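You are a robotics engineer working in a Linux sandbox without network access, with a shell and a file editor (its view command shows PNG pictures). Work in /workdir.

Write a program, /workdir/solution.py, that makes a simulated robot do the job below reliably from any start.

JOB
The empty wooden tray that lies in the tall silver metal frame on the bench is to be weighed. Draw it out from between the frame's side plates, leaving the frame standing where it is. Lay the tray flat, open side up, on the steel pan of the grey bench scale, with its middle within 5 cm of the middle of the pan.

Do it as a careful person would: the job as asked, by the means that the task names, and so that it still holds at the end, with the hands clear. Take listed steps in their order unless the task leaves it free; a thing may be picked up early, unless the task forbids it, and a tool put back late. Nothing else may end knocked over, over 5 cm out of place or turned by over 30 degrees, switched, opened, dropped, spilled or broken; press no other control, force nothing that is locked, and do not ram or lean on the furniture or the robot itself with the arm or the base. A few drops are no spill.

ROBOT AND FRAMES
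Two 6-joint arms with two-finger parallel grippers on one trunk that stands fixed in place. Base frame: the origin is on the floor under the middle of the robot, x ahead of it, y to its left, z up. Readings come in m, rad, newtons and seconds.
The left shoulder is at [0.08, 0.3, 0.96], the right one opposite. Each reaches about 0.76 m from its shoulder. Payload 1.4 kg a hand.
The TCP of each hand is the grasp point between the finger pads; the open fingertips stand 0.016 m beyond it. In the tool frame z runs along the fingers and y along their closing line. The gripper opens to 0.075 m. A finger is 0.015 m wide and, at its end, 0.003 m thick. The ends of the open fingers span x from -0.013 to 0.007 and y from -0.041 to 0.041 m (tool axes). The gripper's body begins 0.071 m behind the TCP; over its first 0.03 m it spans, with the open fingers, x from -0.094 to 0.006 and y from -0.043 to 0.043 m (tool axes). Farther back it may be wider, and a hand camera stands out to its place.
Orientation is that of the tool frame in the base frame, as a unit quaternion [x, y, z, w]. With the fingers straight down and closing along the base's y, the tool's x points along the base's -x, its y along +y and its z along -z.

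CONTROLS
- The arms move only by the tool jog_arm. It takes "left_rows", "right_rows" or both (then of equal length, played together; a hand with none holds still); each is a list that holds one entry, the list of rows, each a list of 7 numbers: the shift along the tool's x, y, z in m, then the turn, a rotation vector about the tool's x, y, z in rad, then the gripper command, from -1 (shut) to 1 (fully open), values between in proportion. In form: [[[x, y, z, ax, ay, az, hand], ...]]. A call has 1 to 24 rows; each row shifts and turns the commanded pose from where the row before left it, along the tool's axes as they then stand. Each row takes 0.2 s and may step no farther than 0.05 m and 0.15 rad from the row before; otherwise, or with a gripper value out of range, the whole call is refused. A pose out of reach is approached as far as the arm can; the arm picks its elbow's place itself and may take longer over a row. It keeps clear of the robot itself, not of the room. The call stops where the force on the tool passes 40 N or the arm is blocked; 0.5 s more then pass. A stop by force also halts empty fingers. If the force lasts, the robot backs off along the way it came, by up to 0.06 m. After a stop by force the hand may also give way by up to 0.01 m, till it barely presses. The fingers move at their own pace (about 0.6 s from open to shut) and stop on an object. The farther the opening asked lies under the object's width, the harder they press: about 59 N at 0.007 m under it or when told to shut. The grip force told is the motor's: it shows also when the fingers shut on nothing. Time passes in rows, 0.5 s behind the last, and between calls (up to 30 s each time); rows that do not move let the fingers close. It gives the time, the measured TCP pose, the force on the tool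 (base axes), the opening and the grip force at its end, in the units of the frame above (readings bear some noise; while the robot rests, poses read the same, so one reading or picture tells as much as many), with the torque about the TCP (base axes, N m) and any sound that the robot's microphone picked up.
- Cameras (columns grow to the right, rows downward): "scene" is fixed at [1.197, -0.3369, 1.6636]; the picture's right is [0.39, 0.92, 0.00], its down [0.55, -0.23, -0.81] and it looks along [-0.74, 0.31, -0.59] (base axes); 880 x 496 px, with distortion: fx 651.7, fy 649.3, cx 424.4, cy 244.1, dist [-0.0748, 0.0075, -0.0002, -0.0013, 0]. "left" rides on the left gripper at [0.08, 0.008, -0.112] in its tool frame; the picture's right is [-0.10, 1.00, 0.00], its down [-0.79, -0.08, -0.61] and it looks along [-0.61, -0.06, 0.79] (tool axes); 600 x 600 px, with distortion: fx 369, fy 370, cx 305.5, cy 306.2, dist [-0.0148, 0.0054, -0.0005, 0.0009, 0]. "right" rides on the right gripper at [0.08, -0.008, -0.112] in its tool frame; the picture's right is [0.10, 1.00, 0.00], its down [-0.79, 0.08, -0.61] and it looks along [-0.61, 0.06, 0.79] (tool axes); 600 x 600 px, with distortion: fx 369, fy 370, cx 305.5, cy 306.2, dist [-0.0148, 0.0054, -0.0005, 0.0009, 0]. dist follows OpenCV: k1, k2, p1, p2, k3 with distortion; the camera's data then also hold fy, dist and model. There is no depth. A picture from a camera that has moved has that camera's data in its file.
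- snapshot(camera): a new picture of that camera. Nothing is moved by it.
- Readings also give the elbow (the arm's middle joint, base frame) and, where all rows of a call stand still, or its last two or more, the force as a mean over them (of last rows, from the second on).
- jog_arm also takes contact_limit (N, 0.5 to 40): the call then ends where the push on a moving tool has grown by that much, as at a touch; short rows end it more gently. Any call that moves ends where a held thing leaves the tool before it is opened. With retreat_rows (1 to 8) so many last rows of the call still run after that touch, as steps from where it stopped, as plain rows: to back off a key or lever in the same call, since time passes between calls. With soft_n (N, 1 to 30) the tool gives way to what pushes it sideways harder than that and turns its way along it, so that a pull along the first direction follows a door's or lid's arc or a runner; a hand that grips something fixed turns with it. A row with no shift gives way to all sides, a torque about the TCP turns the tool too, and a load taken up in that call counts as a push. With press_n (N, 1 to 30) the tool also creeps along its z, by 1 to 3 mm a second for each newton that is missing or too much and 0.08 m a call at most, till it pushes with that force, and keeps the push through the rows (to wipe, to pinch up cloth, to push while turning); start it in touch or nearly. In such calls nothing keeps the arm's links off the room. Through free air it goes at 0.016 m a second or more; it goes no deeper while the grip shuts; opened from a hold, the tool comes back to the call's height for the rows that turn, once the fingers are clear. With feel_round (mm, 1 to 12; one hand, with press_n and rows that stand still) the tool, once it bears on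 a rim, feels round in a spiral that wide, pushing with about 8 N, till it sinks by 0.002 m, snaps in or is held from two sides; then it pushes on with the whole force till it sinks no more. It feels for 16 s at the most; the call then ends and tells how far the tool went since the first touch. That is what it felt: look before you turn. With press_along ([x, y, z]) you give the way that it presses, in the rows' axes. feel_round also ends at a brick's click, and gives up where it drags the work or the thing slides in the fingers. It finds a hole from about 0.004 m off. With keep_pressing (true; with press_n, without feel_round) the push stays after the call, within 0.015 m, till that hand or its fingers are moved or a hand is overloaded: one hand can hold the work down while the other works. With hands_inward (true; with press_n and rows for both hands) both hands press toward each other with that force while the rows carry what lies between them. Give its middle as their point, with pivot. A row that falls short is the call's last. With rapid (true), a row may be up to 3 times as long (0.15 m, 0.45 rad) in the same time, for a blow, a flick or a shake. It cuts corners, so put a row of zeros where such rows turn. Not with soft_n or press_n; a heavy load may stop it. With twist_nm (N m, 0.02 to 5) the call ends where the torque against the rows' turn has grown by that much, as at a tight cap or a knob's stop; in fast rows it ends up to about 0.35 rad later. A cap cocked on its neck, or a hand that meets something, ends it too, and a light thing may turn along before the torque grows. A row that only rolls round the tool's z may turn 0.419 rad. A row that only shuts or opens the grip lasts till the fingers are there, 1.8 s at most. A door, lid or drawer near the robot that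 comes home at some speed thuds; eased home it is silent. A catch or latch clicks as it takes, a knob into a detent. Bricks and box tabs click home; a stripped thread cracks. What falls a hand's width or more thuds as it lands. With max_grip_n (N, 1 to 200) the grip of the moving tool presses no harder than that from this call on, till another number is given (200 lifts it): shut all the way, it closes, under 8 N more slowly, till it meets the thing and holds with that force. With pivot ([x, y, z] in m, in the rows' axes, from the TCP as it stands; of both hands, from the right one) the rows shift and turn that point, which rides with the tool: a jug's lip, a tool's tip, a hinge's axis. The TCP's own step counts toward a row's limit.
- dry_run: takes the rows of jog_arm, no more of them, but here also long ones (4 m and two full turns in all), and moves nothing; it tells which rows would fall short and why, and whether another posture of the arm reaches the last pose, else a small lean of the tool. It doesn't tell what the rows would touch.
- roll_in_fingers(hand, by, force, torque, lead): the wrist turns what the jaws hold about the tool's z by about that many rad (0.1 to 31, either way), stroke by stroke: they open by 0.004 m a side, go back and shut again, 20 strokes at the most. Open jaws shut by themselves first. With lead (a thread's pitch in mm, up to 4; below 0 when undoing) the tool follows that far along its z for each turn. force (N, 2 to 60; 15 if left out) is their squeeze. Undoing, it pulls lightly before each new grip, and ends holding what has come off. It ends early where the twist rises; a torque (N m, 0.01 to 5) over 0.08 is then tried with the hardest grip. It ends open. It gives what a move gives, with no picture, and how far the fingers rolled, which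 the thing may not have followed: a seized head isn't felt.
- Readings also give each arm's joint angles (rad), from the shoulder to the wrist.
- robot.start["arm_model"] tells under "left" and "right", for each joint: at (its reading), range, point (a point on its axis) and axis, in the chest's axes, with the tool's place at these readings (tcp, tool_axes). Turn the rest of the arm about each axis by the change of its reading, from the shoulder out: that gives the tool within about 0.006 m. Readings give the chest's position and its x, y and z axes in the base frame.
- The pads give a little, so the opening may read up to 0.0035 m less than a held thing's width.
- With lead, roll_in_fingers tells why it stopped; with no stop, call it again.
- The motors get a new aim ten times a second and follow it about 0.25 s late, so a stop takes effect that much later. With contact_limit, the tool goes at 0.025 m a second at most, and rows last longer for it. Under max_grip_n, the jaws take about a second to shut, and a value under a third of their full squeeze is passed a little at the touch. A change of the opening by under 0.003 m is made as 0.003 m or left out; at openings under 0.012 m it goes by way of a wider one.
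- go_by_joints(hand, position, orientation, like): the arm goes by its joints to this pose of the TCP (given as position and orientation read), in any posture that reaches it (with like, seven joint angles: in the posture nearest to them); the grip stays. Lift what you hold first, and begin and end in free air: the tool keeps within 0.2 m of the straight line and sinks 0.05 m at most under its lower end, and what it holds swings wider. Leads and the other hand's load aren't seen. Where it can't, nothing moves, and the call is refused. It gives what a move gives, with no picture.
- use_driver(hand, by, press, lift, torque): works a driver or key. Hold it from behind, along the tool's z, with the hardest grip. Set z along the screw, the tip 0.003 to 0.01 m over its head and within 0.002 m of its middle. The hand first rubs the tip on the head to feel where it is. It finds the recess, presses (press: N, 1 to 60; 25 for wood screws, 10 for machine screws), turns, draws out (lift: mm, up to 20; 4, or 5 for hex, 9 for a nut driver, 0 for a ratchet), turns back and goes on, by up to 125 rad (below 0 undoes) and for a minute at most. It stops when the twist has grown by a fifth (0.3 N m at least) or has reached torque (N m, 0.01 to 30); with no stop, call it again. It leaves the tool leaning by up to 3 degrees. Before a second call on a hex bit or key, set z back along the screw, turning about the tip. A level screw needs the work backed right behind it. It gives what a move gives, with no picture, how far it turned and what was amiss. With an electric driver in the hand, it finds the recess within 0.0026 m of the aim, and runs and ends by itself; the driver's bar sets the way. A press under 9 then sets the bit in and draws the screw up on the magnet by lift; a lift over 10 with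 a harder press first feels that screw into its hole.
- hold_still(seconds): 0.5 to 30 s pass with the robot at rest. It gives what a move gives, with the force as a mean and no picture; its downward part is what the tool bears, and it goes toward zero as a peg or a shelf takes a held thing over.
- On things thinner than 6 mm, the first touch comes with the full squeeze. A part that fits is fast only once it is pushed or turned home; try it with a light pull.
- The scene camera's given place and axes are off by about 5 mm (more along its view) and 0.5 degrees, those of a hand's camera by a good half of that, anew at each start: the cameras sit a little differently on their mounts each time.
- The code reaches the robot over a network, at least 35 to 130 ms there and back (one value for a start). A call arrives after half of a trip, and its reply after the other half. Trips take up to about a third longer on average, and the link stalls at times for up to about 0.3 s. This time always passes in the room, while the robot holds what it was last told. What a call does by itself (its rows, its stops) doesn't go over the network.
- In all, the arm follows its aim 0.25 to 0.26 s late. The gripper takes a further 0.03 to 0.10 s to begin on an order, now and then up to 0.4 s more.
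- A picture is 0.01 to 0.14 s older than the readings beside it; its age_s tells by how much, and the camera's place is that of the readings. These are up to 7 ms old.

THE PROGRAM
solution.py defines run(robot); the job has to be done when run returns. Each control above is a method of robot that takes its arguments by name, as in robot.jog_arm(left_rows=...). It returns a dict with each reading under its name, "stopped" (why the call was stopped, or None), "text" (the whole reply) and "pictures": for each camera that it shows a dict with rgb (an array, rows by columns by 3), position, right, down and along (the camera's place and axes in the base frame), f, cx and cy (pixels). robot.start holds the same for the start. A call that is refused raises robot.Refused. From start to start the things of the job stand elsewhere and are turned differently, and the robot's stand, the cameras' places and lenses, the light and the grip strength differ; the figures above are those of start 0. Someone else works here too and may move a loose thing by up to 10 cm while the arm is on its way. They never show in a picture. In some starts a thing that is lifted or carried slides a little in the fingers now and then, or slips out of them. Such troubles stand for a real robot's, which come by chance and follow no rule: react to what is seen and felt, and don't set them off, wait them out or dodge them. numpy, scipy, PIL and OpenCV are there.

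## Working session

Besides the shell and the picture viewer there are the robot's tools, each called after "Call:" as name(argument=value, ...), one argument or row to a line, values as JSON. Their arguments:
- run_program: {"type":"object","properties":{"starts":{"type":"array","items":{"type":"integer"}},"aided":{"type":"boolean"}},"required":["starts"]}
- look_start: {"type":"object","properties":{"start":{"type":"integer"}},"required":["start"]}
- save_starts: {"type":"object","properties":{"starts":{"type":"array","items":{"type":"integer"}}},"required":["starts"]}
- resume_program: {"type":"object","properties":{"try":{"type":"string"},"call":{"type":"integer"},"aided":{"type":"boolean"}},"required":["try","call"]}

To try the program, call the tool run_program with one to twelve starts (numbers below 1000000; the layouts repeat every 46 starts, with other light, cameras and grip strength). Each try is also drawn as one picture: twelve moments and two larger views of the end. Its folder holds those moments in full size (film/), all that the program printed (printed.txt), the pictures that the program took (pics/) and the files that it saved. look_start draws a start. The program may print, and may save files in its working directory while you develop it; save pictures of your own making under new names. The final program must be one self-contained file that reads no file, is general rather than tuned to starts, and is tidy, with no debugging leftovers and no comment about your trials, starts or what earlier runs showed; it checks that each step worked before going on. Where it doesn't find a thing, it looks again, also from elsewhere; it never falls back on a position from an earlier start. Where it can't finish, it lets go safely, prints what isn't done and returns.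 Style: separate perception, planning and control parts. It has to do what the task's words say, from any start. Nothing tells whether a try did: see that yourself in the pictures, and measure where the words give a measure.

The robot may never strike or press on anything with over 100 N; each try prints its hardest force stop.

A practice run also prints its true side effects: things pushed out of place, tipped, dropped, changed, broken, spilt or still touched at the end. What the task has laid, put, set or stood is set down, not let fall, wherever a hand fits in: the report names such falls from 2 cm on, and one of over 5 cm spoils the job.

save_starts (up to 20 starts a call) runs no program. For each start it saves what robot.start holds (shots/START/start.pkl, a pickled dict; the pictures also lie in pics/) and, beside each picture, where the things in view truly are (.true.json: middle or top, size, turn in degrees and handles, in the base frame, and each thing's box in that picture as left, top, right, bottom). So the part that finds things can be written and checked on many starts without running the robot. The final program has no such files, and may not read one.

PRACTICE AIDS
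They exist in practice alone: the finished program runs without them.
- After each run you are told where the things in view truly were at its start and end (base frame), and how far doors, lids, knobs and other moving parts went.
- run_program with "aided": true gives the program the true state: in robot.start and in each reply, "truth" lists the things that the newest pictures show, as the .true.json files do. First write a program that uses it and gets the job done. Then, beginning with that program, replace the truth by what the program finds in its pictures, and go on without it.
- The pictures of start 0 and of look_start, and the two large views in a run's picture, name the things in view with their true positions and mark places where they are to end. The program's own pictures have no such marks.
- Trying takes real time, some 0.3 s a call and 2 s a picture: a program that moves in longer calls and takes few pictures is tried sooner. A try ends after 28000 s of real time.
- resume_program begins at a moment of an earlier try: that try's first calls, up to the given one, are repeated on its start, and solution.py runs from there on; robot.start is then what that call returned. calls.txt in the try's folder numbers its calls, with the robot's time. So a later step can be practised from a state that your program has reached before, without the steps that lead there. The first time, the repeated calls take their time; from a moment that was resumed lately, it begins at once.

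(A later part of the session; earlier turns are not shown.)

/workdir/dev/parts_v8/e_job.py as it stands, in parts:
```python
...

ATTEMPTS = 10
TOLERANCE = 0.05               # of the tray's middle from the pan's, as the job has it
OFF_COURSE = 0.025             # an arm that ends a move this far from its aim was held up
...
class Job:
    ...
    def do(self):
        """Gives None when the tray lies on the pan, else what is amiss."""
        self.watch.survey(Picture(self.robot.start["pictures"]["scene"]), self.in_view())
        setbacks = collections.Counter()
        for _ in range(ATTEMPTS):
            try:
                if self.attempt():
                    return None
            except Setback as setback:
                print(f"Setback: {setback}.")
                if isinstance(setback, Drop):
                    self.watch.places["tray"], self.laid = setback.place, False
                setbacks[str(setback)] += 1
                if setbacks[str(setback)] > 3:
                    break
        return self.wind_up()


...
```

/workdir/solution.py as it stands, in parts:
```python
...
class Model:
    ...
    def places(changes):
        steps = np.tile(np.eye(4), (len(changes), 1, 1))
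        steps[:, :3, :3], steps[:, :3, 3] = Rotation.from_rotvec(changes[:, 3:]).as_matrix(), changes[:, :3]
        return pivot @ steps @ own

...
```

```bash
cd /workdir/dev && cat parts/b_perc.py
```

```text
# ======================================================================================
# Perception
# ======================================================================================

WOOD_OUTLINE, RIM_CREASE, ANY_EDGE = 0, 1, 2
MOVED = 0.02                   # a thing that is seen this far from its place has been moved

# A fitted place, the share of its marks that lie on an edge, and how many more do so than by chance.
Found = collections.namedtuple("Found", "place share evidence")
# Where the things are: poses in the base frame, None for what has not been found.
Layout = collections.namedtuple("Layout", "frame scale tray")


def evidence_of(found):
    return found.evidence


class Picture:
    """A picture without its lens distortion, with maps of brightness and of wood colour."""

    def __init__(self, data, correction=np.eye(4)):
        self.focal = np.array([data["f"], data.get("fy", data["f"])], float)
        self.centre = np.array([data["cx"], data["cy"]], float)
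        lens = np.array([[self.focal[0], 0, self.centre[0]], [0, self.focal[1], self.centre[1]], [0, 0, 1]])
        rgb = np.asarray(data["rgb"], np.float32)
        self.height, self.width = rgb.shape[:2]
        maps = cv2.initUndistortRectifyMap(lens, np.asarray(data.get("dist", np.zeros(5)), float), None, lens,
                                           (self.width, self.height), cv2.CV_32FC1)
        rgb = cv2.GaussianBlur(cv2.remap(rgb, *maps, cv2.INTER_LINEAR, borderMode=cv2.BORDER_REPLICATE), (0, 0), 0.8)
        self.pose = correction @ pose(data["position"], Rotation.from_matrix(
            np.array([data["right"], data["down"], data["along"]], float).T).as_matrix())
        self.rgb = self._balanced(rgb)
        self.light = np.log(self.rgb.mean(axis=2) + 12.0)
        self.wood = self._wood_colour(self.rgb)

    @staticmethod
    def _balanced(rgb):
        """The picture with its grey surfaces made neutral and of middle brightness."""
        some = rgb[::4, ::4].reshape(-1, 3) + 1.0
        level = some.mean(axis=1)
        some = some[(level > np.percentile(level, 35)) & (level < 235)]
        warmth = np.log(some[:, 0] / some[:, 2])
        grey = np.median(some[warmth < np.percentile(warmth, 20) + 0.2], axis=0)
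        return (rgb * (115.0 / grey)).astype(np.float32)

    @staticmethod
    def _wood_colour(rgb):
        """0 to 1: orange-brown, as against grey, yellow tape and red or orange paint."""
        red, green, blue = np.log(rgb + 4.0).transpose(2, 0, 1)
        warmth = red - blue
        hue = (red - green) / np.maximum(warmth, 0.3)
        return (np.clip((warmth - 0.18) / 0.42, 0, 1) * np.clip((hue - 0.14) / 0.1, 0, 1)
                * np.clip((0.72 - hue) / 0.1, 0, 1)).astype(np.float32)

    def project(self, points):
        """Pixels of points given in the camera's axes."""
        return points[..., :2] / np.maximum(points[..., 2:], 0.02) * self.focal + self.centre

    def shows(self, pixels, border=4):
        return ((pixels[..., 0] > border) & (pixels[..., 0] < self.width - 1 - border)
                & (pixels[..., 1] > border) & (pixels[..., 1] < self.height - 1 - border))

    def edge_maps(self, kind, slack):
        """For 16 directions, 0 to 1: a step up that way within about `slack` pixels."""
        source, full = (self.wood, 0.1) if kind == WOOD_OUTLINE else (self.light, 0.035)
        source = cv2.GaussianBlur(source, (0, 0), 0.8)
        gx, gy = (cv2.Sobel(source, cv2.CV_32F, *order) / 8 for order in ((1, 0), (0, 1)))
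        disc = cv2.getStructuringElement(cv2.MORPH_ELLIPSE, (2 * slack + 1, 2 * slack + 1))
        maps = []
        for angle in np.arange(16) * np.pi / 8:
            c, s = float(np.cos(angle)), float(np.sin(angle))
            step = gx * c + gy * s
            step = np.abs(step) if kind == ANY_EDGE else step
            step = np.clip((step - 1.8 * np.abs(gy * c - gx * s)) / full, 0, 1)
            maps.append(cv2.GaussianBlur(cv2.dilate(step, disc), (0, 0), 0.3 + 0.6 * slack))
        maps = np.array(maps)
        return maps - 0.5 * maps.mean(axis=0)


def lookup(image, pixels):
    flat = pixels.reshape(len(pixels), -1, 2).astype(np.float32)
    return cv2.remap(image, flat[..., 0], flat[..., 1], cv2.INTER_LINEAR,
                     borderMode=cv2.BORDER_REPLICATE).reshape(pixels.shape[:-1])


class Marks:
    """Points on a thing's edges: place, edge direction, the way to the bright or wooden side, kind."""

    def __init__(self, lines, spacing):
        rows = [np.r_[a + t * (b - a), (b - a) / np.linalg.norm(b - a), inward, kind]
                for a, b, inward, kind in lines
                for n in [max(2, int(round(np.linalg.norm(b - a) / spacing)))]
                for t in (np.arange(n) + 0.5) / n]
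        self.table = np.array(rows).reshape(-1, 10)

    points = property(lambda self: self.table[:, :3])
    kinds = property(lambda self: self.table[:, 9].astype(int))

    def keep(self, chosen):
        self.table = self.table[chosen]
        return self

    def in_picture(self, picture, seen_as):
        """Pixels and unit normals (to the bright or wooden side) for a pose in the camera's axes."""
        here, along, inward = (picture.project(apply(seen_as, self.points + 1e-3 * step))
                               for step in (0.0, self.table[:, 3:6], self.table[:, 6:9]))
        normal = (along - here)[:, ::-1] * (1, -1)
        normal /= np.linalg.norm(normal, axis=1, keepdims=True) + 1e-12
        return here, normal * np.where((normal * (inward - here)).sum(axis=1) < 0, -1, 1)[:, None]


def worth(pixels, normals, kinds):
    """What each mark counts for: metal edges that fall together in the picture share their evidence."""
    if ANY_EDGE not in kinds:
        return np.ones(len(kinds))
    apart = pixels[:, None] - pixels
    across = (apart * normals).sum(axis=2) ** 2
    along = (apart ** 2).sum(axis=2) - across
    return 2 / (np.exp(-across / 8 - along / 128) * (normals @ normals.T) ** 8).sum(axis=1).clip(1)


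def hidden(solids, place, eye, points, grown):
    """Which points (base frame) the solids of a thing at this place hide from the eye."""
    back = inverse(place)
    eye, points = apply(back, eye), apply(back, points)
    return np.any([solid.hides(eye, points, grown) for solid in solids], axis=0)


def tray_lines(eye):
    """The tray's outline and the creases beside its bright rim, for an eye given in its own axes."""
    lines, up = [], np.array([0, 0, 1.0])
    for a, b, one, two in TRAY_BLOCK.edges:
        facing = [normal @ (eye - a) > 0 for normal in (one, two)]
        if facing[0] != facing[1]:
            lines.append((a, b, -(one + two), WOOD_OUTLINE))
        elif facing[0] and max(one[2], two[2]) > 0.5:
            lines.append((a, b, up - one - two, RIM_CREASE))
    for a, b, one, two in box(*[(-h, h) for h in TRAY_HALF - (TRAY_WALL, TRAY_WALL, 0)]).edges:
        outward = one + two - up
        if max(one[2], two[2]) > 0.5 and eye[2] > a[2] and outward @ (eye - a) < -0.02:
            lines.append((a, b, outward, RIM_CREASE))
    return lines


def solid_lines(solids, eye, outline_only=False):
    """The longer edges of solids that are turned toward the eye."""
    return [(a, b, -(one + two), ANY_EDGE) for solid in solids for a, b, one, two in solid.edges
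            for facing in [int(one @ (eye - a) > 0) + int(two @ (eye - a) > 0)]
            if np.linalg.norm(b - a) > 0.025 and (facing == 1 or facing == 2 and not outline_only)]


def scale_lines(eye):
    return solid_lines(SCALE[:3], eye) + solid_lines([SCALE[3], SCALE_SCREEN], eye, outline_only=True)


class Model:
    """What a thing should look like from a given place."""

    def __init__(self, solids, lines, spacing, kind, spread):
        self.solids, self.lines, self.spacing, self.kind, self.spread = solids, lines, spacing, kind, spread

    def marks(self, place, camera, others=(), coarseness=1.0):
        """The marks in view; others are (solids, place, margin) of things that may hide them."""
        eye = camera[:3, 3]
        marks = Marks(self.lines(apply(inverse(place), eye)), self.spacing * coarseness)
        points = apply(place, marks.points)
        covered = hidden(self.solids, place, eye, points, -0.0004)
        for solids, where, margin in others:
            covered |= hidden(solids, where, eye, points, margin)
        return marks.keep(~covered)

    def main_marks(self, place, camera, others, coarseness):
        """Fewer marks, of the model's own kind only, for a search."""
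        marks = self.marks(place, camera, others, coarseness)
        return marks.keep(marks.kinds == self.kind)


LEVEL_SPREAD = (0.03, 0.03, 0.003, 0.008, 0.008, 0.15)
TRAY_MODEL = Model(TRAY, tray_lines, 0.005, WOOD_OUTLINE, LEVEL_SPREAD)
FRAME_MODEL = Model(FRAME, lambda eye: solid_lines(FRAME, eye), 0.012, ANY_EDGE, LEVEL_SPREAD)
SCALE_MODEL = Model(SCALE, scale_lines, 0.012, ANY_EDGE, (0.03, 0.03, 0.004, 0.008, 0.02, 0.15))


def edge_scores(picture, maps, marks, seen_as, trials):
    """Sum of the edge evidence at the marks for each of many poses near `seen_as` (camera axes)."""
    middles, normals = marks.in_picture(picture, seen_as)
    weights = worth(middles, normals, marks.kinds)
    direction = np.round(np.arctan2(normals[:, 1], normals[:, 0]) / (np.pi / 8)).astype(int) % 16
    trials = trials.astype(np.float32)
    points = marks.points.astype(np.float32) @ trials[:, :3, :3].transpose(0, 2, 1) + trials[:, None, :3, 3]
    pixels = picture.project(points)
    inside = picture.shows(pixels, 2)
    column, row = (np.where(inside, pixels[..., k] + 0.5, 0).astype(np.int32) for k in (0, 1))
    return (maps[direction, row, column] * inside) @ weights


def find_steps(picture, pixels, normals, kinds, reach):
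    """For each mark, how far along its normal the likeliest step lies, and how clear that is (0 to 1)."""
    offsets = np.arange(-reach - 1, reach + 1.01, 0.5)
    tangents = normals[:, ::-1] * (1, -1)
    grid = (pixels[:, None, None] + offsets[None, :, None, None] * normals[:, None, None]
            + np.array([-2.0, 0.0, 2.0])[None, None, :, None] * tangents[:, None, None])
    light, wood = (lookup(image, grid).mean(axis=2) for image in (picture.light, picture.wood))
    light, wood = ((profile[:, 4:] - profile[:, :-4]) / 2 for profile in (light, wood))
    offsets = offsets[2:-2]
    kinds = kinds[:, None]
    strength = np.where(kinds == WOOD_OUTLINE, np.maximum(wood, 0) / 0.12,
                        np.where(kinds == RIM_CREASE, np.maximum(light, 0), np.abs(light)) / 0.05)
    peak = np.zeros_like(strength, bool)
    peak[:, 1:-1] = (strength[:, 1:-1] >= strength[:, :-2]) & (strength[:, 1:-1] > strength[:, 2:])
    best = (np.minimum(strength, 1.3) * peak * np.exp(-0.5 * (offsets / (0.8 * reach)) ** 2)).argmax(axis=1)
    best = np.clip(best, 1, len(offsets) - 2)
    left, middle, right = (strength[np.arange(len(best)), best + k] for k in (-1, 0, 1))
    refine = np.clip(0.5 * (left - right) / np.minimum(left - 2 * middle + right, -1e-6), -0.5, 0.5)
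    clear = np.clip((middle - 0.2) / 0.6, 0, 1) * peak[np.arange(len(best)), best]
    return offsets[best] + 0.5 * refine, clear


def change_to(other, place, pivot):
    """The shift and the turn, in a pivot's axes, that bring a thing from one place to another."""
    step = inverse(pivot) @ other @ inverse(place) @ pivot
    return np.r_[step[:3, 3], turn_vector(step[:3, :3])]


def fit(picture, model, place, spread, others, start=None, pivot=None, reaches=(8, 5, 3, 3, 2)):
    """Move a thing till its edges lie on those of the picture.

    `place` is where it is expected, `spread` how sure that is (shifts in m and turns in rad, in
    the axes of the pose `pivot`), `start` where to begin. `others` gives, for a place of the
    thing, what may hide it.
    """
    pivot = place if pivot is None else pivot
    to_camera, own = inverse(picture.pose), inverse(pivot) @ place

    def moved(change):
        return pivot @ pose(change[:3], turn(change[3:])) @ own

    change = np.zeros(6) if start is None else change_to(start, place, pivot)
    stiffness = np.diag(1.0 / np.asarray(spread, float) ** 2)
    for reach in reaches:
        now = moved(change)
        marks = model.marks(now, picture.pose, others(now))
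        pixels, normals = marks.in_picture(picture, to_camera @ now)
        inside = picture.shows(pixels) & (apply(to_camera @ now, marks.points)[:, 2] > 0.03)
        if inside.sum() < 12:
            return Found(now, 0.0, 0.0)
        marks, pixels, normals = marks.keep(inside), pixels[inside], normals[inside]
        offsets, clear = find_steps(picture, pixels, normals, marks.kinds, reach)
        goals, counts = (pixels * normals).sum(axis=1) + offsets, worth(pixels, normals, marks.kinds)

        def misses(trial):
            return (picture.project(apply(to_camera @ moved(trial), marks.points)) * normals).sum(axis=1) - goals

        slopes = np.array([(misses(change + 1e-5 * unit) - misses(change)) / 1e-5 for unit in np.eye(6)]).T
        for _ in range(5):
            miss = misses(change)
            weights = counts * clear / (1 + (miss / (0.4 * reach)) ** 2) ** 2 / 2.0 ** 2
            change = change - np.linalg.solve(slopes.T @ (slopes * weights[:, None]) + stiffness,
                                              slopes.T @ (weights * miss) + stiffness @ change)
    pixels, normals = marks.in_picture(picture, to_camera @ moved(change))
    agreed = []
    for aside in (0, -11, -7, 7, 11):
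        offsets, clear = find_steps(picture, pixels + aside * normals, normals, marks.kinds, 2)
        agreed.append(clear * (np.abs(offsets) < 1.3))
    beyond_chance = agreed[0] - np.mean(agreed[1:], axis=0)
    return Found(moved(change), float(np.average(agreed[0], weights=counts)), float(counts @ beyond_chance))


def search_flat(picture, model, height, xs, ys, yaws, others, count):
    """The best few separate places for a thing standing level, by a sweep over a grid."""
    to_camera, maps = inverse(picture.pose), picture.edge_maps(model.kind, 2)
    scores = np.zeros((len(xs), len(ys), len(yaws)))
    patches = [np.array_split(np.arange(len(axis)), max(1, int(np.ptp(axis) / 0.25))) for axis in (xs, ys)]
    for rows, columns, k in itertools.product(*patches, range(len(yaws))):
        place = flat_pose(xs[rows].mean(), ys[columns].mean(), height, yaws[k])
        marks = model.main_marks(place, picture.pose, others, 2.0)
        trials = np.tile(place, (len(rows) * len(columns), 1, 1))
        trials[:, :2, 3] = list(itertools.product(xs[rows], ys[columns]))
        patch = edge_scores(picture, maps, marks, to_camera @ place, to_camera @ trials)
        scores[rows[0]:rows[-1] + 1, columns[0]:columns[-1] + 1, k] = patch.reshape(len(rows), len(columns))
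    places = []
    for _ in range(count):
        i, j, k = np.unravel_index(scores.argmax(), scores.shape)
        places.append(flat_pose(xs[i], ys[j], height, yaws[k]))
        scores[np.ix_(np.abs(xs - xs[i]) < 0.02, np.abs(ys - ys[j]) < 0.02, np.abs(yaws - yaws[k]) < 0.2)] = -np.inf
    return places


def fit_flat(picture, model, place, others, start=None):
    return fit(picture, model, place, model.spread, lambda _: others, start, reaches=(6, 4, 3, 2))


def locate_flat(picture, model, middle, extent, others, count, merit=evidence_of):
    """The best fit of a level thing within an extent (x, y, yaw) either side of a pose."""
    x, y, height = middle[:3, 3]
    xs, ys, yaws = (centre + step * np.arange(-round(size / step), round(size / step) + 1) for centre, size, step
                    in zip((x, y, yaw_of(middle)), extent, (0.01, 0.01, np.radians(5))))
    places = search_flat(picture, model, height, xs, ys, yaws, others, count)
    best = max((fit_flat(picture, model, place, others) for place in places), key=merit)
    scatter = np.minimum(model.spread, np.repeat((0.008, 0.04), 3))
    for change in np.random.default_rng(0).normal(size=(14, 6)) * scatter:
        start = best.place @ pose(change[:3], turn(change[3:]))
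        best = max(best, fit_flat(picture, model, levelled(start, height), others, start), key=merit)
    return best


def locate_near(picture, model, place, spread, pivot, others, tries=5):
    """The best fit, free in all six ways, of a thing that is expected near a place; arguments as for `fit`."""
    random, spread = np.random.default_rng(0), np.asarray(spread, float)
    to_camera, own = inverse(picture.pose), inverse(pivot) @ place
    all_maps = {slack: picture.edge_maps(model.kind, slack) for slack in (7, 3)}

    def places(changes):
        steps = np.tile(np.eye(4), (len(changes), 1, 1))
        steps[:, :3, :3], steps[:, :3, 3] = Rotation.from_rotvec(changes[:, 3:]).as_matrix(), changes[:, :3]
        return pivot @ steps @ own

    def ranked(changes, slack, near):
        marks = model.main_marks(near, picture.pose, others(near), 1.5)
        scores = edge_scores(picture, all_maps[slack], marks, to_camera @ near, to_camera @ places(changes))
        return changes[np.argsort(0.5 * ((changes / spread) ** 2).sum(axis=1) - scores)]

    def merit(found):
        return found.evidence * found.share - 0.5 * ((change_to(found.place, place, pivot) / spread) ** 2).sum()

    def fits_from(changes):
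        return [fit(picture, model, place, spread, others, start, pivot) for start in places(np.array(changes))]

    starts = [np.zeros(6)]
    for change in ranked(random.normal(size=(6000, 6)) * spread * 1.2, 7, place)[:tries]:
        for scatter, slack in ((0.4, 7), (0.25, 3), (0.12, 3)):
            nearby = np.r_[[change], change + random.normal(size=(700, 6)) * spread * scatter]
            change = ranked(nearby, slack, places(change[None])[0])[0]
        starts.append(change)
    best = max(fits_from(starts), key=merit)
    nearby = change_to(best.place, place, pivot) + random.normal(size=(tries, 6)) * spread * 0.25
    return max(best, *fits_from(nearby), key=merit)


def wood_cover(picture, place, others, border=-0.014):
    """How much of what shows of a tray's top at this place, grown by a border, has the colour of wood."""
    xs, ys = (np.linspace(-1, 1, count) * (half + border) for half, count in zip(TRAY_HALF, (12, 7)))
    points = apply(place, list(itertools.product(xs, ys, [0.008])))
    pixels = picture.project(apply(inverse(picture.pose), points))
    seen = picture.shows(pixels)
    for solids, where, margin in others:
        seen &= ~hidden(solids, where, picture.pose[:3, 3], points, margin)
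    return float(lookup(picture.wood, pixels[seen]).mean()) if seen.sum() > 5 else np.nan


def sight_tray(picture, place, spread, pivot, fixed, attached=()):
    """The tray's pose, in any attitude, or None if it doesn't show near the expected place.

    Of the things that may hide it, the attached ones are taken to be as far off their places as it is.
    """
    def others(trial):
        return fixed + [(solids, trial @ inverse(place) @ where, margin) for solids, where, margin in attached]

    found = locate_near(picture, TRAY_MODEL, place, spread, pivot, others)
    print("   sight", round(found.share, 2), round(found.evidence), found.place[:3, 3].round(3), np.degrees(turn_vector(found.place[:3, :3] @ place[:3, :3].T)).round(1), ((found.place - place)[:3, 3] * 1e3).round(1))  # DEBUG
    sure = found.share > 0.55 and found.evidence > 50 or found.share > 0.75 and found.evidence > 20
    return found.place if sure else None


def settled(tray):
    """A tray that reaches to the robot's stand can't lie level: it slants from there up to the bench's edge."""
    near_end = apply(tray, TRAY_BLOCK.corners)[:, 0].min()
    if near_end > STAND_FRONT + 0.015:
        return tray
    span = 1.5 * (tray[0, 3] - near_end)
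    edge = pose((near_end + span, 0, BENCH_TOP))
    return edge @ pose(rotation=turn((0, (STAND_TOP - BENCH_TOP) / span, 0))) @ inverse(edge) @ tray


class Watch:
    """Keeps track of the frame, the scale and the tray in pictures that show the bench."""

    STANDING = {"frame": (FRAME_MODEL, BENCH_TOP), "scale": (SCALE_MODEL, BENCH_TOP + PAN_HEIGHT)}

    def __init__(self):
        self.places = {}

    @property
    def layout(self):
        """The places as last seen; a tray in the slot tells the frame's line better than its own edges."""
        frame, scale = (levelled(self.places[name], height) if name in self.places else None
                        for name, (_, height) in self.STANDING.items())
        tray = self.places.get("tray")
        if frame is not None and tray is not None and abs(tray[:3, 0] @ frame[:3, 0]) > 0.95:
            along, aside, _ = apply(inverse(tray), frame[:3, 3])
            if abs(along) < 0.13 and abs(aside) < 0.025:
                frame = levelled(tray @ pose((along, 0, 0)), BENCH_TOP)
        if frame is not None and frame[0, 0] < 0:
            frame = frame @ flat_pose(0, 0, 0, np.pi)
        return Layout(frame, scale, tray)

    def survey(self, picture, others, names=Layout._fields):
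        """Search the bench for the named things; gives the names of those that don't show."""
        missing = []
        for name in names:
            place = self._find(name, picture, others, widely=True)
            if place is None:
                missing.append(name)
            else:
                self.places[name] = place
        return missing

    def has_moved(self, name, picture, others):
        """Whether a thing now shows beside its known place, which is then given up for the new one."""
        place = self._find(name, picture, others, widely=False)
        print("   ", name, "moved by", None if place is None else ((place - self.places[name])[:3, 3] * 1e3).round(1))  # DEBUG
        moved = place is not None and gap_between(place, self.places[name])[0] > MOVED
        if moved:
            self.places[name] = place
        return moved

    def righted(self, picture, others, missing):
        """A hand camera's picture, its pose put right by the standing thing of sure place that shows best in it."""
        evidence, correction = 30, np.eye(4)
        for name, (model, _) in self.STANDING.items():
            if name not in missing:
                hiding = others + self.in_front_of(name)
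                found = locate_near(picture, model, self.places[name], np.repeat((0.008, 0.05), 3), picture.pose,
                                    lambda _: hiding, tries=12)
                print("   righted by", name, round(found.share, 2), round(found.evidence), np.round(gap_between(found.place, self.places[name]), 3))  # DEBUG
                if found.share > 0.42 and found.evidence > evidence:
                    evidence, correction = found.evidence, self.places[name] @ inverse(found.place)
        picture.pose = correction @ picture.pose
        return picture

    def in_front_of(self, name):
        """The other known things, as they may hide the named one."""
        shapes = {"frame": FRAME if name == "tray" else [FRAME_BLOCK], "scale": SCALE}
        return [(solids, self.places[other], 0.002) for other, solids in shapes.items()
                if other != name and other in self.places]

    def _find(self, name, picture, others, widely):
        others = others + self.in_front_of(name)
        if name == "tray":
            return self._find_tray(picture, others)
        return self._find_standing(name, picture, others, widely)

    def _find_standing(self, name, picture, others, widely):
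        """The frame or the scale: where it last stood, near there, or anywhere on the bench."""
        (model, height), fits = self.STANDING[name], []
        if name in self.places:
            last = levelled(self.places[name], height)
            same = fit_flat(picture, model, last, others)
            near = locate_flat(picture, model, last, (0.12, 0.12, 0.35), others, 4)
            found = same if same.evidence > 0.75 * near.evidence else near
            if found.share > 0.42 and found.evidence > 22:
                fits.append(found)
        for swing in (0.7, np.pi) if widely else ():
            found = locate_flat(picture, model, pose((0.62, 0.05, height)), (0.33, 0.65, swing), others, 8)
            if found.share > 0.42 and found.evidence > 35:
                fits.append(found)
            if fits:
                break
        return max(fits, key=evidence_of).place if fits else None

    def _inside_scale(self, tray):
        """Whether a tray at this place would reach into the scale's housing, as no real one does."""
        corners = apply(shifted(tray, (0, 0, 0.03)), TRAY_BLOCK.corners)
        return "scale" in self.places and SCALE[1].distance(apply(inverse(self.places["scale"]), corners)).min() < -0.02

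    def _find_tray(self, picture, others):
        """The tray lying in the frame, on the pan, or on the bench near where it was last."""
        def merit(found):
            return found.evidence * np.nan_to_num(wood_cover(picture, found.place, others))

        searches = {"frame": (LEDGE_HEIGHT, (0.12, 0.03, 0.17)), "scale": (PAN_HEIGHT, (0.12, 0.12, np.pi / 2)),
                    "tray": (0.0, (0.15, 0.15, np.pi / 2))}
        fits = []
        for name, (support, extent) in searches.items():
            if name in self.places:
                height = BENCH_TOP + support + TRAY_HALF[2]
                found = locate_flat(picture, TRAY_MODEL, levelled(self.places[name], height), extent, others, 5, merit)
                print("   tray fit", found.place[:3, 3].round(3), round(found.share, 2), round(found.evidence), round(wood_cover(picture, found.place, others), 2))  # DEBUG
                if (found.share > 0.4 and found.evidence > 30 and wood_cover(picture, found.place, others) > 0.4
                        and not self._inside_scale(found.place)):
                    fits.append(found._replace(place=levelled(found.place, height)))
        if not fits:
            return None
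        place = max(fits, key=lambda found: found.share).place
        if "frame" in self.places:
            along, aside, _ = apply(inverse(self.places["frame"]), place[:3, 3])
            if abs(along) < FRAME_HALF[0] + TRAY_HALF[0] / 2 and abs(aside) < 0.03:
                return levelled(place, BENCH_TOP + LEDGE_HEIGHT + TRAY_HALF[2])
        return settled(place)
```

```bash
cd /workdir/dev && cp -r parts parts_v9 && python3 - <<'E'
p='parts/e_job.py'
s=open(p).read()
s=s.replace("ATTEMPTS = 10\n","ATTEMPTS = 14\n")
old='''                if isinstance(setback, Drop):
                    self.watch.places["tray"], self.laid = setback.place, False
                setbacks[str(setback)] += 1
                if setbacks[str(setback)] > 3:
                    break
'''
new='''                if isinstance(setback, Drop):
                    self.watch.places["tray"], self.laid = setback.place, False
                else:
                    setbacks[str(setback)] += 1
                if setbacks[str(setback)] > 3:
                    break
'''
assert old in s
s=s.replace(old,new)
open(p,'w').write(s)
E
./mk.sh final && cp ../solution.py final_064.py && grep -n "DEBUG\|print(\|open(\|truth" ../solution.py; awk 'length>120' ../solution.py | wc -l; python3 -m pyflakes ../solution.py 2>&1 | head
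```

```text
1666 ../solution.py
1654:                print(f"Setback: {setback}.")
1666:    print("Done: the tray lies on the pan." if amiss is None else f"Not done: {amiss}.")
0
python3.13: No module named pyflakes
```

Call:
run_program(
  starts=[1381,1383,1385,1390,1391,1395,1403,1406,1410,1412,1415,1423],
)

```text
start 1381: the program ran to its end; ended at 318 s after 144 calls; force stops 0; side effects: none; picture: runs/064_start1381/film.png
truly, at the start (base frame, m): empty wooden tray middle [0.63, -0.241, 0.897], turned -90.0 degrees; bench scale pan top [0.69, 0.089, 0.985], turned -90.0 degrees; right bench drawer middle [0.499, -0.45, 0.752], slid to 0.0 (shut 0.0, open 0.36); left bench drawer middle [0.499, 0.45, 0.752], slid to 0.0 (shut 0.0, open 0.36); bench scale tare button middle [0.496, 0.029, 0.944], slid to -0.0 (shut 0.0, open 0.002); metal frame middle [0.63, -0.241, 1.045], turned -90.0 degrees; bench scale middle [0.67, 0.089, 1.06], turned -90.0 degrees
truly, at the end (base frame, m): empty wooden tray middle [0.678, 0.081, 0.998], turned -91.0 degrees; bench scale pan top [0.69, 0.089, 0.985], turned -90.0 degrees; right bench drawer middle [0.499, -0.45, 0.752], slid to 0.0 (shut 0.0, open 0.36); left bench drawer middle [0.499, 0.45, 0.752], slid to 0.0 (shut 0.0, open 0.36)
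truly, parts that move: right bench drawer slides from 0 (shut) to 360 (open) mm: 0 at the start, 0 to 0 on the way, 0 at the end; left bench drawer slides from 0 (shut) to 360 (open) mm: 0 at the start, 0 to 0 on the way, 0 at the end; bench scale tare button slides from 0 (shut) to 2 (open) mm: -0 at the start, -0 to -0 on the way, -0 at the end
Setback: the tray does not come to lie flat.
Done: the tray lies on the pan.

start 1383: the program ran to its end; ended at 228 s after 99 calls; force stops 0; side effects: none; picture: runs/064_start1383/film.png
truly, at the start (base frame, m): empty wooden tray middle [0.481, 0.02, 0.897], turned -90.0 degrees; bench scale pan top [0.541, 0.35, 0.985], turned -90.0 degrees; bench scale tare button middle [0.347, 0.29, 0.944], slid to -0.0 (shut 0.0, open 0.002); brass cartridge middle [0.543, -0.26, 0.893], turned 3.0 degrees; brass cartridge middle [0.565, -0.26, 0.893], turned 3.0 degrees; right bench drawer middle [0.499, -0.15, 0.752], slid to 0.0 (shut 0.0, open 0.36); brass cartridge middle [0.586, -0.26, 0.893], turned 3.0 degrees; brass cartridge middle [0.565, -0.46, 0.893], turned 3.0 degrees; brass cartridge middle [0.543, -0.46, 0.893], turned 3.0 degrees; brass cartridge middle [0.608, -0.26, 0.893], turned 3.0 degrees; brass cartridge middle [0.629, -0.26, 0.893], turned 3.0 degrees; bench scale middle [0.521, 0.35, 1.06], turned -90.0 degrees; brass cartridge middle [0.586, -0.46, 0.893], turned 3.0 degrees; brass cartridge middle [0.608, -0.46, 0.893], turned 3.0 degrees; part-filled wooden tray middle [0.651, -0.26, 0.893], turned -90.0 degrees; brass cartridge middle [0.673, -0.26, 0.893], turned 3.0 degrees
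truly, at the end (base frame, m): empty wooden tray middle [0.546, 0.352, 0.998], turned -88.0 degrees; bench scale pan top [0.541, 0.35, 0.985], turned -90.0 degrees; bench scale tare button middle [0.347, 0.29, 0.944], slid to -0.0 (shut 0.0, open 0.002); brass cartridge middle [0.543, -0.46, 0.893], turned 3.0 degrees; bench scale middle [0.521, 0.35, 1.06], turned -90.0 degrees; brass cartridge middle [0.565, -0.46, 0.893], turned 3.0 degrees; brass cartridge middle [0.586, -0.46, 0.893], turned 3.0 degrees; brass cartridge middle [0.608, -0.46, 0.893], turned 3.0 degrees; brass cartridge middle [0.629, -0.46, 0.893], turned 3.0 degrees; brass cartridge middle [0.543, -0.26, 0.893], turned 3.0 degrees
truly, parts that move: bench scale tare button slides from 0 (shut) to 2 (open) mm: -0 at the start, -0 to -0 on the way, -0 at the end; right bench drawer slides from 0 (shut) to 360 (open) mm: 0 at the start, 0 to 0 on the way, 0 at the end; left bench drawer slides from 0 (shut) to 360 (open) mm: 0 at the start, 0 to 0 on the way, 0 at the end
Done: the tray lies on the pan.

start 1385: the program ran to its end; ended at 166 s after 66 calls; force stops 0; side effects: none; picture: runs/064_start1385/film.png
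truly, at the start (base frame, m): empty wooden tray middle [0.58, -0.275, 0.897], turned -90.0 degrees; bench scale pan top [0.64, 0.055, 0.985], turned -90.0 degrees; left bench drawer middle [0.449, 0.4, 0.752], slid to 0.0 (shut 0.0, open 0.36); bench scale tare button middle [0.446, -0.005, 0.944], slid to -0.0 (shut 0.0, open 0.002); right bench drawer middle [0.449, -0.5, 0.752], slid to 0.0 (shut 0.0, open 0.36); metal frame middle [0.58, -0.275, 1.045], turned -90.0 degrees; bench scale middle [0.62, 0.055, 1.06], turned -90.0 degrees; brass cartridge middle [0.642, -0.555, 0.893], turned 3.0 degrees
truly, at the end (base frame, m): empty wooden tray middle [0.651, 0.059, 0.998], turned -39.0 degrees; bench scale pan top [0.64, 0.055, 0.985], turned -90.0 degrees; right bench drawer middle [0.449, -0.5, 0.752], slid to 0.0 (shut 0.0, open 0.36); left bench drawer middle [0.449, 0.4, 0.752], slid to 0.0 (shut 0.0, open 0.36); metal frame middle [0.58, -0.275, 1.045], turned -90.0 degrees; brass cartridge middle [0.642, -0.555, 0.893], turned 3.0 degrees
truly, parts that move: left bench drawer slides from 0 (shut) to 360 (open) mm: 0 at the start, 0 to 0 on the way, 0 at the end; bench scale tare button slides from 0 (shut) to 2 (open) mm: -0 at the start, -0 to -0 on the way, -0 at the end; right bench drawer slides from 0 (shut) to 360 (open) mm: 0 at the start, 0 to 0 on the way, 0 at the end
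Done: the tray lies on the pan.

start 1390: the program ran to its end; ended at 241 s after 98 calls; force stops 0; side effects: none; picture: runs/064_start1390/film.png
truly, at the start (base frame, m): empty wooden tray middle [0.46, -0.08, 0.897], turned -90.0 degrees; bench scale pan top [0.516, 0.25, 0.979], turned -90.0 degrees; brass cartridge middle [0.522, -0.36, 0.893], turned 3.0 degrees; right bench drawer middle [0.499, -0.25, 0.752], slid to 0.0 (shut 0.0, open 0.36); brass cartridge middle [0.544, -0.36, 0.893], turned 3.0 degrees; brass cartridge middle [0.565, -0.36, 0.893], turned 3.0 degrees; brass cartridge middle [0.587, -0.36, 0.893], turned 3.0 degrees; bench scale tare button middle [0.324, 0.19, 0.931], slid to -0.0 (shut 0.0, open 0.002); brass cartridge middle [0.608, -0.36, 0.893], turned 3.0 degrees; part-filled wooden tray middle [0.63, -0.36, 0.893], turned -90.0 degrees; brass cartridge middle [0.544, -0.56, 0.893], turned 3.0 degrees; brass cartridge middle [0.522, -0.56, 0.893], turned 3.0 degrees; bench scale middle [0.493, 0.25, 1.054], turned -90.0 degrees; metal frame middle [0.46, -0.08, 1.045], turned -90.0 degrees; brass cartridge middle [0.587, -0.56, 0.893], turned 3.0 degrees; brass cartridge middle [0.565, -0.56, 0.893], turned 3.0 degrees
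truly, at the end (base frame, m): empty wooden tray middle [0.534, 0.243, 0.994], turned -81.0 degrees; bench scale pan top [0.516, 0.25, 0.979], turned -90.0 degrees; brass cartridge middle [0.522, -0.56, 0.893], turned 3.0 degrees; brass cartridge middle [0.544, -0.56, 0.893], turned 3.0 degrees; bench scale tare button middle [0.324, 0.19, 0.931], slid to -0.0 (shut 0.0, open 0.002); brass cartridge middle [0.522, -0.36, 0.893], turned 3.0 degrees; brass cartridge middle [0.565, -0.56, 0.893], turned 3.0 degrees; brass cartridge middle [0.587, -0.56, 0.893], turned 3.0 degrees; bench scale middle [0.493, 0.25, 1.054], turned -90.0 degrees; brass cartridge middle [0.544, -0.36, 0.893], turned 3.0 degrees; brass cartridge middle [0.565, -0.36, 0.893], turned 3.0 degrees; brass cartridge middle [0.608, -0.56, 0.893], turned 3.0 degrees; brass cartridge middle [0.63, -0.56, 0.893], turned 3.0 degrees; brass cartridge middle [0.587, -0.36, 0.893], turned 3.0 degrees; full wooden tray middle [0.63, -0.56, 0.893], turned -90.0 degrees; brass cartridge middle [0.608, -0.36, 0.893], turned 3.0 degrees
truly, parts that move: right bench drawer slides from 0 (shut) to 360 (open) mm: 0 at the start, 0 to 0 on the way, 0 at the end; bench scale tare button slides from 0 (shut) to 2 (open) mm: -0 at the start, -0 to -0 on the way, -0 at the end; left bench drawer slides from 0 (shut) to 360 (open) mm: 0 at the start, 0 to 0 on the way, 0 at the end
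Setback: the tray is held up on its way.
Done: the tray lies on the pan.

start 1391: the program ran to its end; ended at 209 s after 93 calls; force stops 0; side effects: none; picture: runs/064_start1391/film.png
truly, at the start (base frame, m): empty wooden tray middle [0.479, -0.13, 0.897], turned -90.0 degrees; bench scale pan top [0.539, 0.2, 0.985], turned -90.0 degrees; bench scale tare button middle [0.345, 0.14, 0.944], slid to -0.0 (shut 0.0, open 0.002); bench scale middle [0.519, 0.2, 1.06], turned -90.0 degrees; brass cartridge middle [0.541, -0.41, 0.893], turned 3.0 degrees; brass cartridge middle [0.563, -0.41, 0.893], turned 3.0 degrees; brass cartridge middle [0.541, -0.61, 0.893], turned 3.0 degrees; brass cartridge middle [0.563, -0.61, 0.893], turned 3.0 degrees; brass cartridge middle [0.584, -0.41, 0.893], turned 3.0 degrees; right bench drawer middle [0.449, -0.3, 0.752], slid to 0.0 (shut 0.0, open 0.36); brass cartridge middle [0.606, -0.41, 0.893], turned 3.0 degrees; brass cartridge middle [0.584, -0.61, 0.893], turned 3.0 degrees; brass cartridge middle [0.606, -0.61, 0.893], turned 3.0 degrees; brass cartridge middle [0.627, -0.41, 0.893], turned 3.0 degrees; metal frame middle [0.479, -0.13, 1.045], turned -90.0 degrees; left bench drawer middle [0.449, 0.6, 0.752], slid to 0.0 (shut 0.0, open 0.36)
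truly, at the end (base frame, m): empty wooden tray middle [0.536, 0.193, 0.998], turned -81.0 degrees; bench scale pan top [0.539, 0.2, 0.985], turned -90.0 degrees; brass cartridge middle [0.541, -0.61, 0.893], turned 3.0 degrees; brass cartridge middle [0.541, -0.41, 0.893], turned 3.0 degrees; brass cartridge middle [0.563, -0.61, 0.893], turned 3.0 degrees; left bench drawer middle [0.449, 0.6, 0.752], slid to 0.0 (shut 0.0, open 0.36); brass cartridge middle [0.563, -0.41, 0.893], turned 3.0 degrees; brass cartridge middle [0.584, -0.61, 0.893], turned 3.0 degrees; brass cartridge middle [0.584, -0.41, 0.893], turned 3.0 degrees; brass cartridge middle [0.606, -0.61, 0.893], turned 3.0 degrees; bench scale tare button middle [0.345, 0.14, 0.944], slid to -0.0 (shut 0.0, open 0.002); brass cartridge middle [0.606, -0.41, 0.893], turned 3.0 degrees; brass cartridge middle [0.627, -0.61, 0.893], turned 3.0 degrees; brass cartridge middle [0.627, -0.41, 0.893], turned 3.0 degrees; right bench drawer middle [0.449, -0.3, 0.752], slid to 0.0 (shut 0.0, open 0.36)
truly, parts that move: bench scale tare button slides from 0 (shut) to 2 (open) mm: -0 at the start, -0 to -0 on the way, -0 at the end; right bench drawer slides from 0 (shut) to 360 (open) mm: 0 at the start, 0 to 0 on the way, 0 at the end; left bench drawer slides from 0 (shut) to 360 (open) mm: 0 at the start, 0 to 0 on the way, 0 at the end
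Done: the tray lies on the pan.

start 1395: the program ran to its end; ended at 216 s after 91 calls; force stops 0; side effects: none; picture: runs/064_start1395/film.png
truly, at the start (base frame, m): empty wooden tray middle [0.605, -0.18, 0.897], turned -90.0 degrees; bench scale pan top [0.665, 0.15, 0.985], turned -90.0 degrees; right bench drawer middle [0.599, -0.35, 0.752], slid to 0.0 (shut 0.0, open 0.36); bench scale tare button middle [0.471, 0.09, 0.944], slid to -0.0 (shut 0.0, open 0.002); brass cartridge middle [0.667, -0.46, 0.893], turned 3.0 degrees; brass cartridge middle [0.689, -0.46, 0.893], turned 3.0 degrees; metal frame middle [0.605, -0.18, 1.045], turned -90.0 degrees; brass cartridge middle [0.71, -0.46, 0.893], turned 3.0 degrees; brass cartridge middle [0.732, -0.46, 0.893], turned 3.0 degrees; bench scale middle [0.645, 0.15, 1.06], turned -90.0 degrees; brass cartridge middle [0.753, -0.46, 0.893], turned 3.0 degrees; left bench drawer middle [0.599, 0.55, 0.752], slid to 0.0 (shut 0.0, open 0.36); part-filled wooden tray middle [0.775, -0.46, 0.893], turned -90.0 degrees; brass cartridge middle [0.797, -0.46, 0.893], turned 3.0 degrees; brass cartridge middle [0.818, -0.46, 0.893], turned 3.0 degrees; brass cartridge middle [0.689, -0.66, 0.893], turned 3.0 degrees
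truly, at the end (base frame, m): empty wooden tray middle [0.667, 0.149, 0.998], turned -89.0 degrees; bench scale pan top [0.665, 0.15, 0.985], turned -90.0 degrees
truly, parts that move: right bench drawer slides from 0 (shut) to 360 (open) mm: 0 at the start, 0 to 0 on the way, 0 at the end; bench scale tare button slides from 0 (shut) to 2 (open) mm: -0 at the start, -0 to -0 on the way, -0 at the end; left bench drawer slides from 0 (shut) to 360 (open) mm: 0 at the start, 0 to 0 on the way, 0 at the end
Done: the tray lies on the pan.

start 1403: the program ran to its end; ended at 297 s after 112 calls; force stops 0; side effects: none; picture: runs/064_start1403/film.png
truly, at the start (base frame, m): empty wooden tray middle [0.68, -0.276, 0.897], turned -90.0 degrees; bench scale pan top [0.74, 0.054, 0.985], turned -90.0 degrees; left bench drawer middle [0.549, 0.4, 0.752], slid to 0.0 (shut 0.0, open 0.36); right bench drawer middle [0.549, -0.5, 0.752], slid to 0.0 (shut 0.0, open 0.36); bench scale tare button middle [0.546, -0.006, 0.944], slid to -0.0 (shut 0.0, open 0.002); metal frame middle [0.68, -0.276, 1.045], turned -90.0 degrees
truly, at the end (base frame, m): empty wooden tray middle [0.733, 0.039, 0.998], turned -89.0 degrees; bench scale pan top [0.74, 0.054, 0.985], turned -90.0 degrees; right bench drawer middle [0.549, -0.5, 0.752], slid to 0.0 (shut 0.0, open 0.36)
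truly, parts that move: left bench drawer slides from 0 (shut) to 360 (open) mm: 0 at the start, 0 to 0 on the way, 0 at the end; right bench drawer slides from 0 (shut) to 360 (open) mm: 0 at the start, 0 to 0 on the way, 0 at the end; bench scale tare button slides from 0 (shut) to 2 (open) mm: -0 at the start, -0 to -0 on the way, -0 at the end
Setback: the tray is no longer in front of the fingers.
Done: the tray lies on the pan.

start 1406: the program ran to its end; ended at 207 s after 85 calls; force stops 0; side effects: none; picture: runs/064_start1406/film.png
truly, at the start (base frame, m): empty wooden tray middle [0.463, -0.08, 0.897], turned -90.0 degrees; bench scale pan top [0.523, 0.25, 0.985], turned -90.0 degrees; bench scale tare button middle [0.329, 0.19, 0.944], slid to -0.0 (shut 0.0, open 0.002); bench scale middle [0.503, 0.25, 1.06], turned -90.0 degrees; brass cartridge middle [0.525, -0.36, 0.893], turned 3.0 degrees; brass cartridge middle [0.525, -0.56, 0.893], turned 3.0 degrees; brass cartridge middle [0.547, -0.56, 0.893], turned 3.0 degrees; brass cartridge middle [0.547, -0.36, 0.893], turned 3.0 degrees; brass cartridge middle [0.568, -0.36, 0.893], turned 3.0 degrees; brass cartridge middle [0.568, -0.56, 0.893], turned 3.0 degrees; brass cartridge middle [0.59, -0.56, 0.893], turned 3.0 degrees; brass cartridge middle [0.59, -0.36, 0.893], turned 3.0 degrees; brass cartridge middle [0.611, -0.36, 0.893], turned 3.0 degrees; right bench drawer middle [0.449, -0.25, 0.752], slid to 0.0 (shut 0.0, open 0.36); brass cartridge middle [0.611, -0.56, 0.893], turned 3.0 degrees; metal frame middle [0.463, -0.08, 1.045], turned -90.0 degrees
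truly, at the end (base frame, m): empty wooden tray middle [0.52, 0.247, 0.998], turned -71.0 degrees; bench scale pan top [0.523, 0.25, 0.985], turned -90.0 degrees; brass cartridge middle [0.525, -0.56, 0.893], turned 3.0 degrees; brass cartridge middle [0.547, -0.56, 0.893], turned 3.0 degrees; brass cartridge middle [0.525, -0.36, 0.893], turned 3.0 degrees; brass cartridge middle [0.568, -0.56, 0.893], turned 3.0 degrees; bench scale tare button middle [0.329, 0.19, 0.944], slid to -0.0 (shut 0.0, open 0.002); brass cartridge middle [0.59, -0.56, 0.893], turned 3.0 degrees; brass cartridge middle [0.547, -0.36, 0.893], turned 3.0 degrees; brass cartridge middle [0.568, -0.36, 0.893], turned 3.0 degrees; brass cartridge middle [0.611, -0.56, 0.893], turned 3.0 degrees; bench scale middle [0.503, 0.25, 1.06], turned -90.0 degrees; brass cartridge middle [0.59, -0.36, 0.893], turned 3.0 degrees; brass cartridge middle [0.633, -0.56, 0.893], turned 3.0 degrees; brass cartridge middle [0.611, -0.36, 0.893], turned 3.0 degrees; full wooden tray middle [0.633, -0.56, 0.893], turned -90.0 degrees
truly, parts that move: bench scale tare button slides from 0 (shut) to 2 (open) mm: -0 at the start, -0 to -0 on the way, -0 at the end; right bench drawer slides from 0 (shut) to 360 (open) mm: 0 at the start, 0 to 0 on the way, 0 at the end; left bench drawer slides from 0 (shut) to 360 (open) mm: 0 at the start, 0 to 0 on the way, 0 at the end
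Done: the tray lies on the pan.

start 1410: the program ran to its end; ended at 156 s after 59 calls; force stops 0; side effects: none; picture: runs/064_start1410/film.png
truly, at the start (base frame, m): empty wooden tray middle [0.467, -0.23, 0.897], turned -90.0 degrees; bench scale pan top [0.527, 0.1, 0.985], turned -90.0 degrees; bench scale tare button middle [0.333, 0.04, 0.944], slid to -0.0 (shut 0.0, open 0.002); bench scale middle [0.507, 0.1, 1.06], turned -90.0 degrees; brass cartridge middle [0.529, -0.51, 0.893], turned 3.0 degrees; metal frame middle [0.467, -0.23, 1.045], turned -90.0 degrees; brass cartridge middle [0.551, -0.51, 0.893], turned 3.0 degrees; right bench drawer middle [0.449, -0.4, 0.752], slid to 0.0 (shut 0.0, open 0.36); brass cartridge middle [0.572, -0.51, 0.893], turned 3.0 degrees; left bench drawer middle [0.449, 0.5, 0.752], slid to 0.0 (shut 0.0, open 0.36); brass cartridge middle [0.594, -0.51, 0.893], turned 3.0 degrees; brass cartridge middle [0.615, -0.51, 0.893], turned 3.0 degrees; brass cartridge middle [0.551, -0.71, 0.893], turned 3.0 degrees; brass cartridge middle [0.529, -0.71, 0.893], turned 3.0 degrees; part-filled wooden tray middle [0.637, -0.51, 0.893], turned -90.0 degrees; brass cartridge middle [0.594, -0.71, 0.893], turned 3.0 degrees
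truly, at the end (base frame, m): empty wooden tray middle [0.511, 0.1, 0.998], turned -71.0 degrees; bench scale pan top [0.527, 0.1, 0.985], turned -90.0 degrees; brass cartridge middle [0.529, -0.51, 0.893], turned 3.0 degrees; brass cartridge middle [0.551, -0.51, 0.893], turned 3.0 degrees; brass cartridge middle [0.572, -0.51, 0.893], turned 3.0 degrees; left bench drawer middle [0.449, 0.5, 0.752], slid to 0.0 (shut 0.0, open 0.36); metal frame middle [0.467, -0.23, 1.045], turned -90.0 degrees; brass cartridge middle [0.551, -0.71, 0.893], turned 3.0 degrees; brass cartridge middle [0.529, -0.71, 0.893], turned 3.0 degrees; brass cartridge middle [0.594, -0.51, 0.893], turned 3.0 degrees; right bench drawer middle [0.449, -0.4, 0.752], slid to 0.0 (shut 0.0, open 0.36); brass cartridge middle [0.615, -0.51, 0.893], turned 3.0 degrees; brass cartridge middle [0.572, -0.71, 0.893], turned 3.0 degrees; brass cartridge middle [0.594, -0.71, 0.893], turned 3.0 degrees; part-filled wooden tray middle [0.637, -0.51, 0.893], turned -90.0 degrees; brass cartridge middle [0.659, -0.51, 0.893], turned 3.0 degrees
truly, parts that move: bench scale tare button slides from 0 (shut) to 2 (open) mm: -0 at the start, -0 to -0 on the way, -0 at the end; right bench drawer slides from 0 (shut) to 360 (open) mm: 0 at the start, 0 to 0 on the way, 0 at the end; left bench drawer slides from 0 (shut) to 360 (open) mm: 0 at the start, 0 to 0 on the way, 0 at the end
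Done: the tray lies on the pan.

start 1412: the program ran to its end; ended at 216 s after 90 calls; force stops 0; side effects: none; picture: runs/064_start1412/film.png
truly, at the start (base frame, m): empty wooden tray middle [0.658, -0.03, 0.897], turned -90.0 degrees; bench scale pan top [0.718, 0.3, 0.985], turned -90.0 degrees; bench scale tare button middle [0.524, 0.24, 0.944], slid to -0.0 (shut 0.0, open 0.002); right bench drawer middle [0.649, -0.2, 0.752], slid to 0.0 (shut 0.0, open 0.36); brass cartridge middle [0.72, -0.31, 0.893], turned 3.0 degrees; bench scale middle [0.698, 0.3, 1.06], turned -90.0 degrees; brass cartridge middle [0.742, -0.31, 0.893], turned 3.0 degrees; brass cartridge middle [0.763, -0.31, 0.893], turned 3.0 degrees; brass cartridge middle [0.785, -0.31, 0.893], turned 3.0 degrees; brass cartridge middle [0.742, -0.51, 0.893], turned 3.0 degrees; brass cartridge middle [0.72, -0.51, 0.893], turned 3.0 degrees; brass cartridge middle [0.806, -0.31, 0.893], turned 3.0 degrees; part-filled wooden tray middle [0.828, -0.31, 0.893], turned -90.0 degrees; brass cartridge middle [0.763, -0.51, 0.893], turned 3.0 degrees; metal frame middle [0.658, -0.03, 1.045], turned -90.0 degrees
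truly, at the end (base frame, m): empty wooden tray middle [0.726, 0.301, 0.998], turned -90.0 degrees; bench scale pan top [0.718, 0.3, 0.985], turned -90.0 degrees; bench scale tare button middle [0.524, 0.24, 0.944], slid to -0.0 (shut 0.0, open 0.002)
truly, parts that move: bench scale tare button slides from 0 (shut) to 2 (open) mm: -0 at the start, -0 to -0 on the way, -0 at the end; right bench drawer slides from 0 (shut) to 360 (open) mm: 0 at the start, 0 to 0 on the way, 0 at the end; left bench drawer slides from 0 (shut) to 360 (open) mm: 0 at the start, 0 to 0 on the way, 0 at the end
Done: the tray lies on the pan.

start 1415: the program ran to its end; ended at 318 s after 146 calls; force stops 0; side effects: none; picture: runs/064_start1415/film.png
truly, at the start (base frame, m): empty wooden tray middle [0.68, -0.27, 0.897], turned -90.0 degrees; bench scale pan top [0.74, 0.06, 0.985], turned -90.0 degrees; right bench drawer middle [0.549, -0.4, 0.752], slid to 0.0 (shut 0.0, open 0.36); left bench drawer middle [0.549, 0.5, 0.752], slid to 0.0 (shut 0.0, open 0.36); metal frame middle [0.68, -0.27, 1.045], turned -90.0 degrees
truly, at the end (base frame, m): empty wooden tray middle [0.743, 0.047, 0.998], turned -91.0 degrees; bench scale pan top [0.74, 0.06, 0.985], turned -90.0 degrees
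truly, parts that move: right bench drawer slides from 0 (shut) to 360 (open) mm: 0 at the start, 0 to 0 on the way, 0 at the end; left bench drawer slides from 0 (shut) to 360 (open) mm: 0 at the start, 0 to 0 on the way, 0 at the end; bench scale tare button slides from 0 (shut) to 2 (open) mm: -0 at the start, -0 to -0 on the way, -0 at the end
Setback: the right hand slipped off the tray.
Done: the tray lies on the pan.

start 1423: the program ran to its end; ended at 208 s after 94 calls; force stops 0; side effects: none; picture: runs/064_start1423/film.png
truly, at the start (base frame, m): empty wooden tray middle [0.63, -0.301, 0.897], turned -90.0 degrees; bench scale pan top [0.69, 0.029, 0.985], turned -90.0 degrees; left bench drawer middle [0.499, 0.35, 0.752], slid to 0.0 (shut 0.0, open 0.36); bench scale tare button middle [0.496, -0.031, 0.944], slid to -0.0 (shut 0.0, open 0.002); right bench drawer middle [0.499, -0.55, 0.752], slid to 0.0 (shut 0.0, open 0.36); metal frame middle [0.63, -0.301, 1.045], turned -90.0 degrees
truly, at the end (base frame, m): empty wooden tray middle [0.678, 0.036, 0.998], turned -60.0 degrees; bench scale pan top [0.69, 0.029, 0.985], turned -90.0 degrees; right bench drawer middle [0.499, -0.55, 0.752], slid to 0.0 (shut 0.0, open 0.36); metal frame middle [0.63, -0.301, 1.045], turned -90.0 degrees
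truly, parts that move: left bench drawer slides from 0 (shut) to 360 (open) mm: 0 at the start, 0 to 0 on the way, 0 at the end; bench scale tare button slides from 0 (shut) to 2 (open) mm: -0 at the start, -0 to -0 on the way, -0 at the end; right bench drawer slides from 0 (shut) to 360 (open) mm: 0 at the start, 0 to 0 on the way, 0 at the end
Done: the tray lies on the pan.
```

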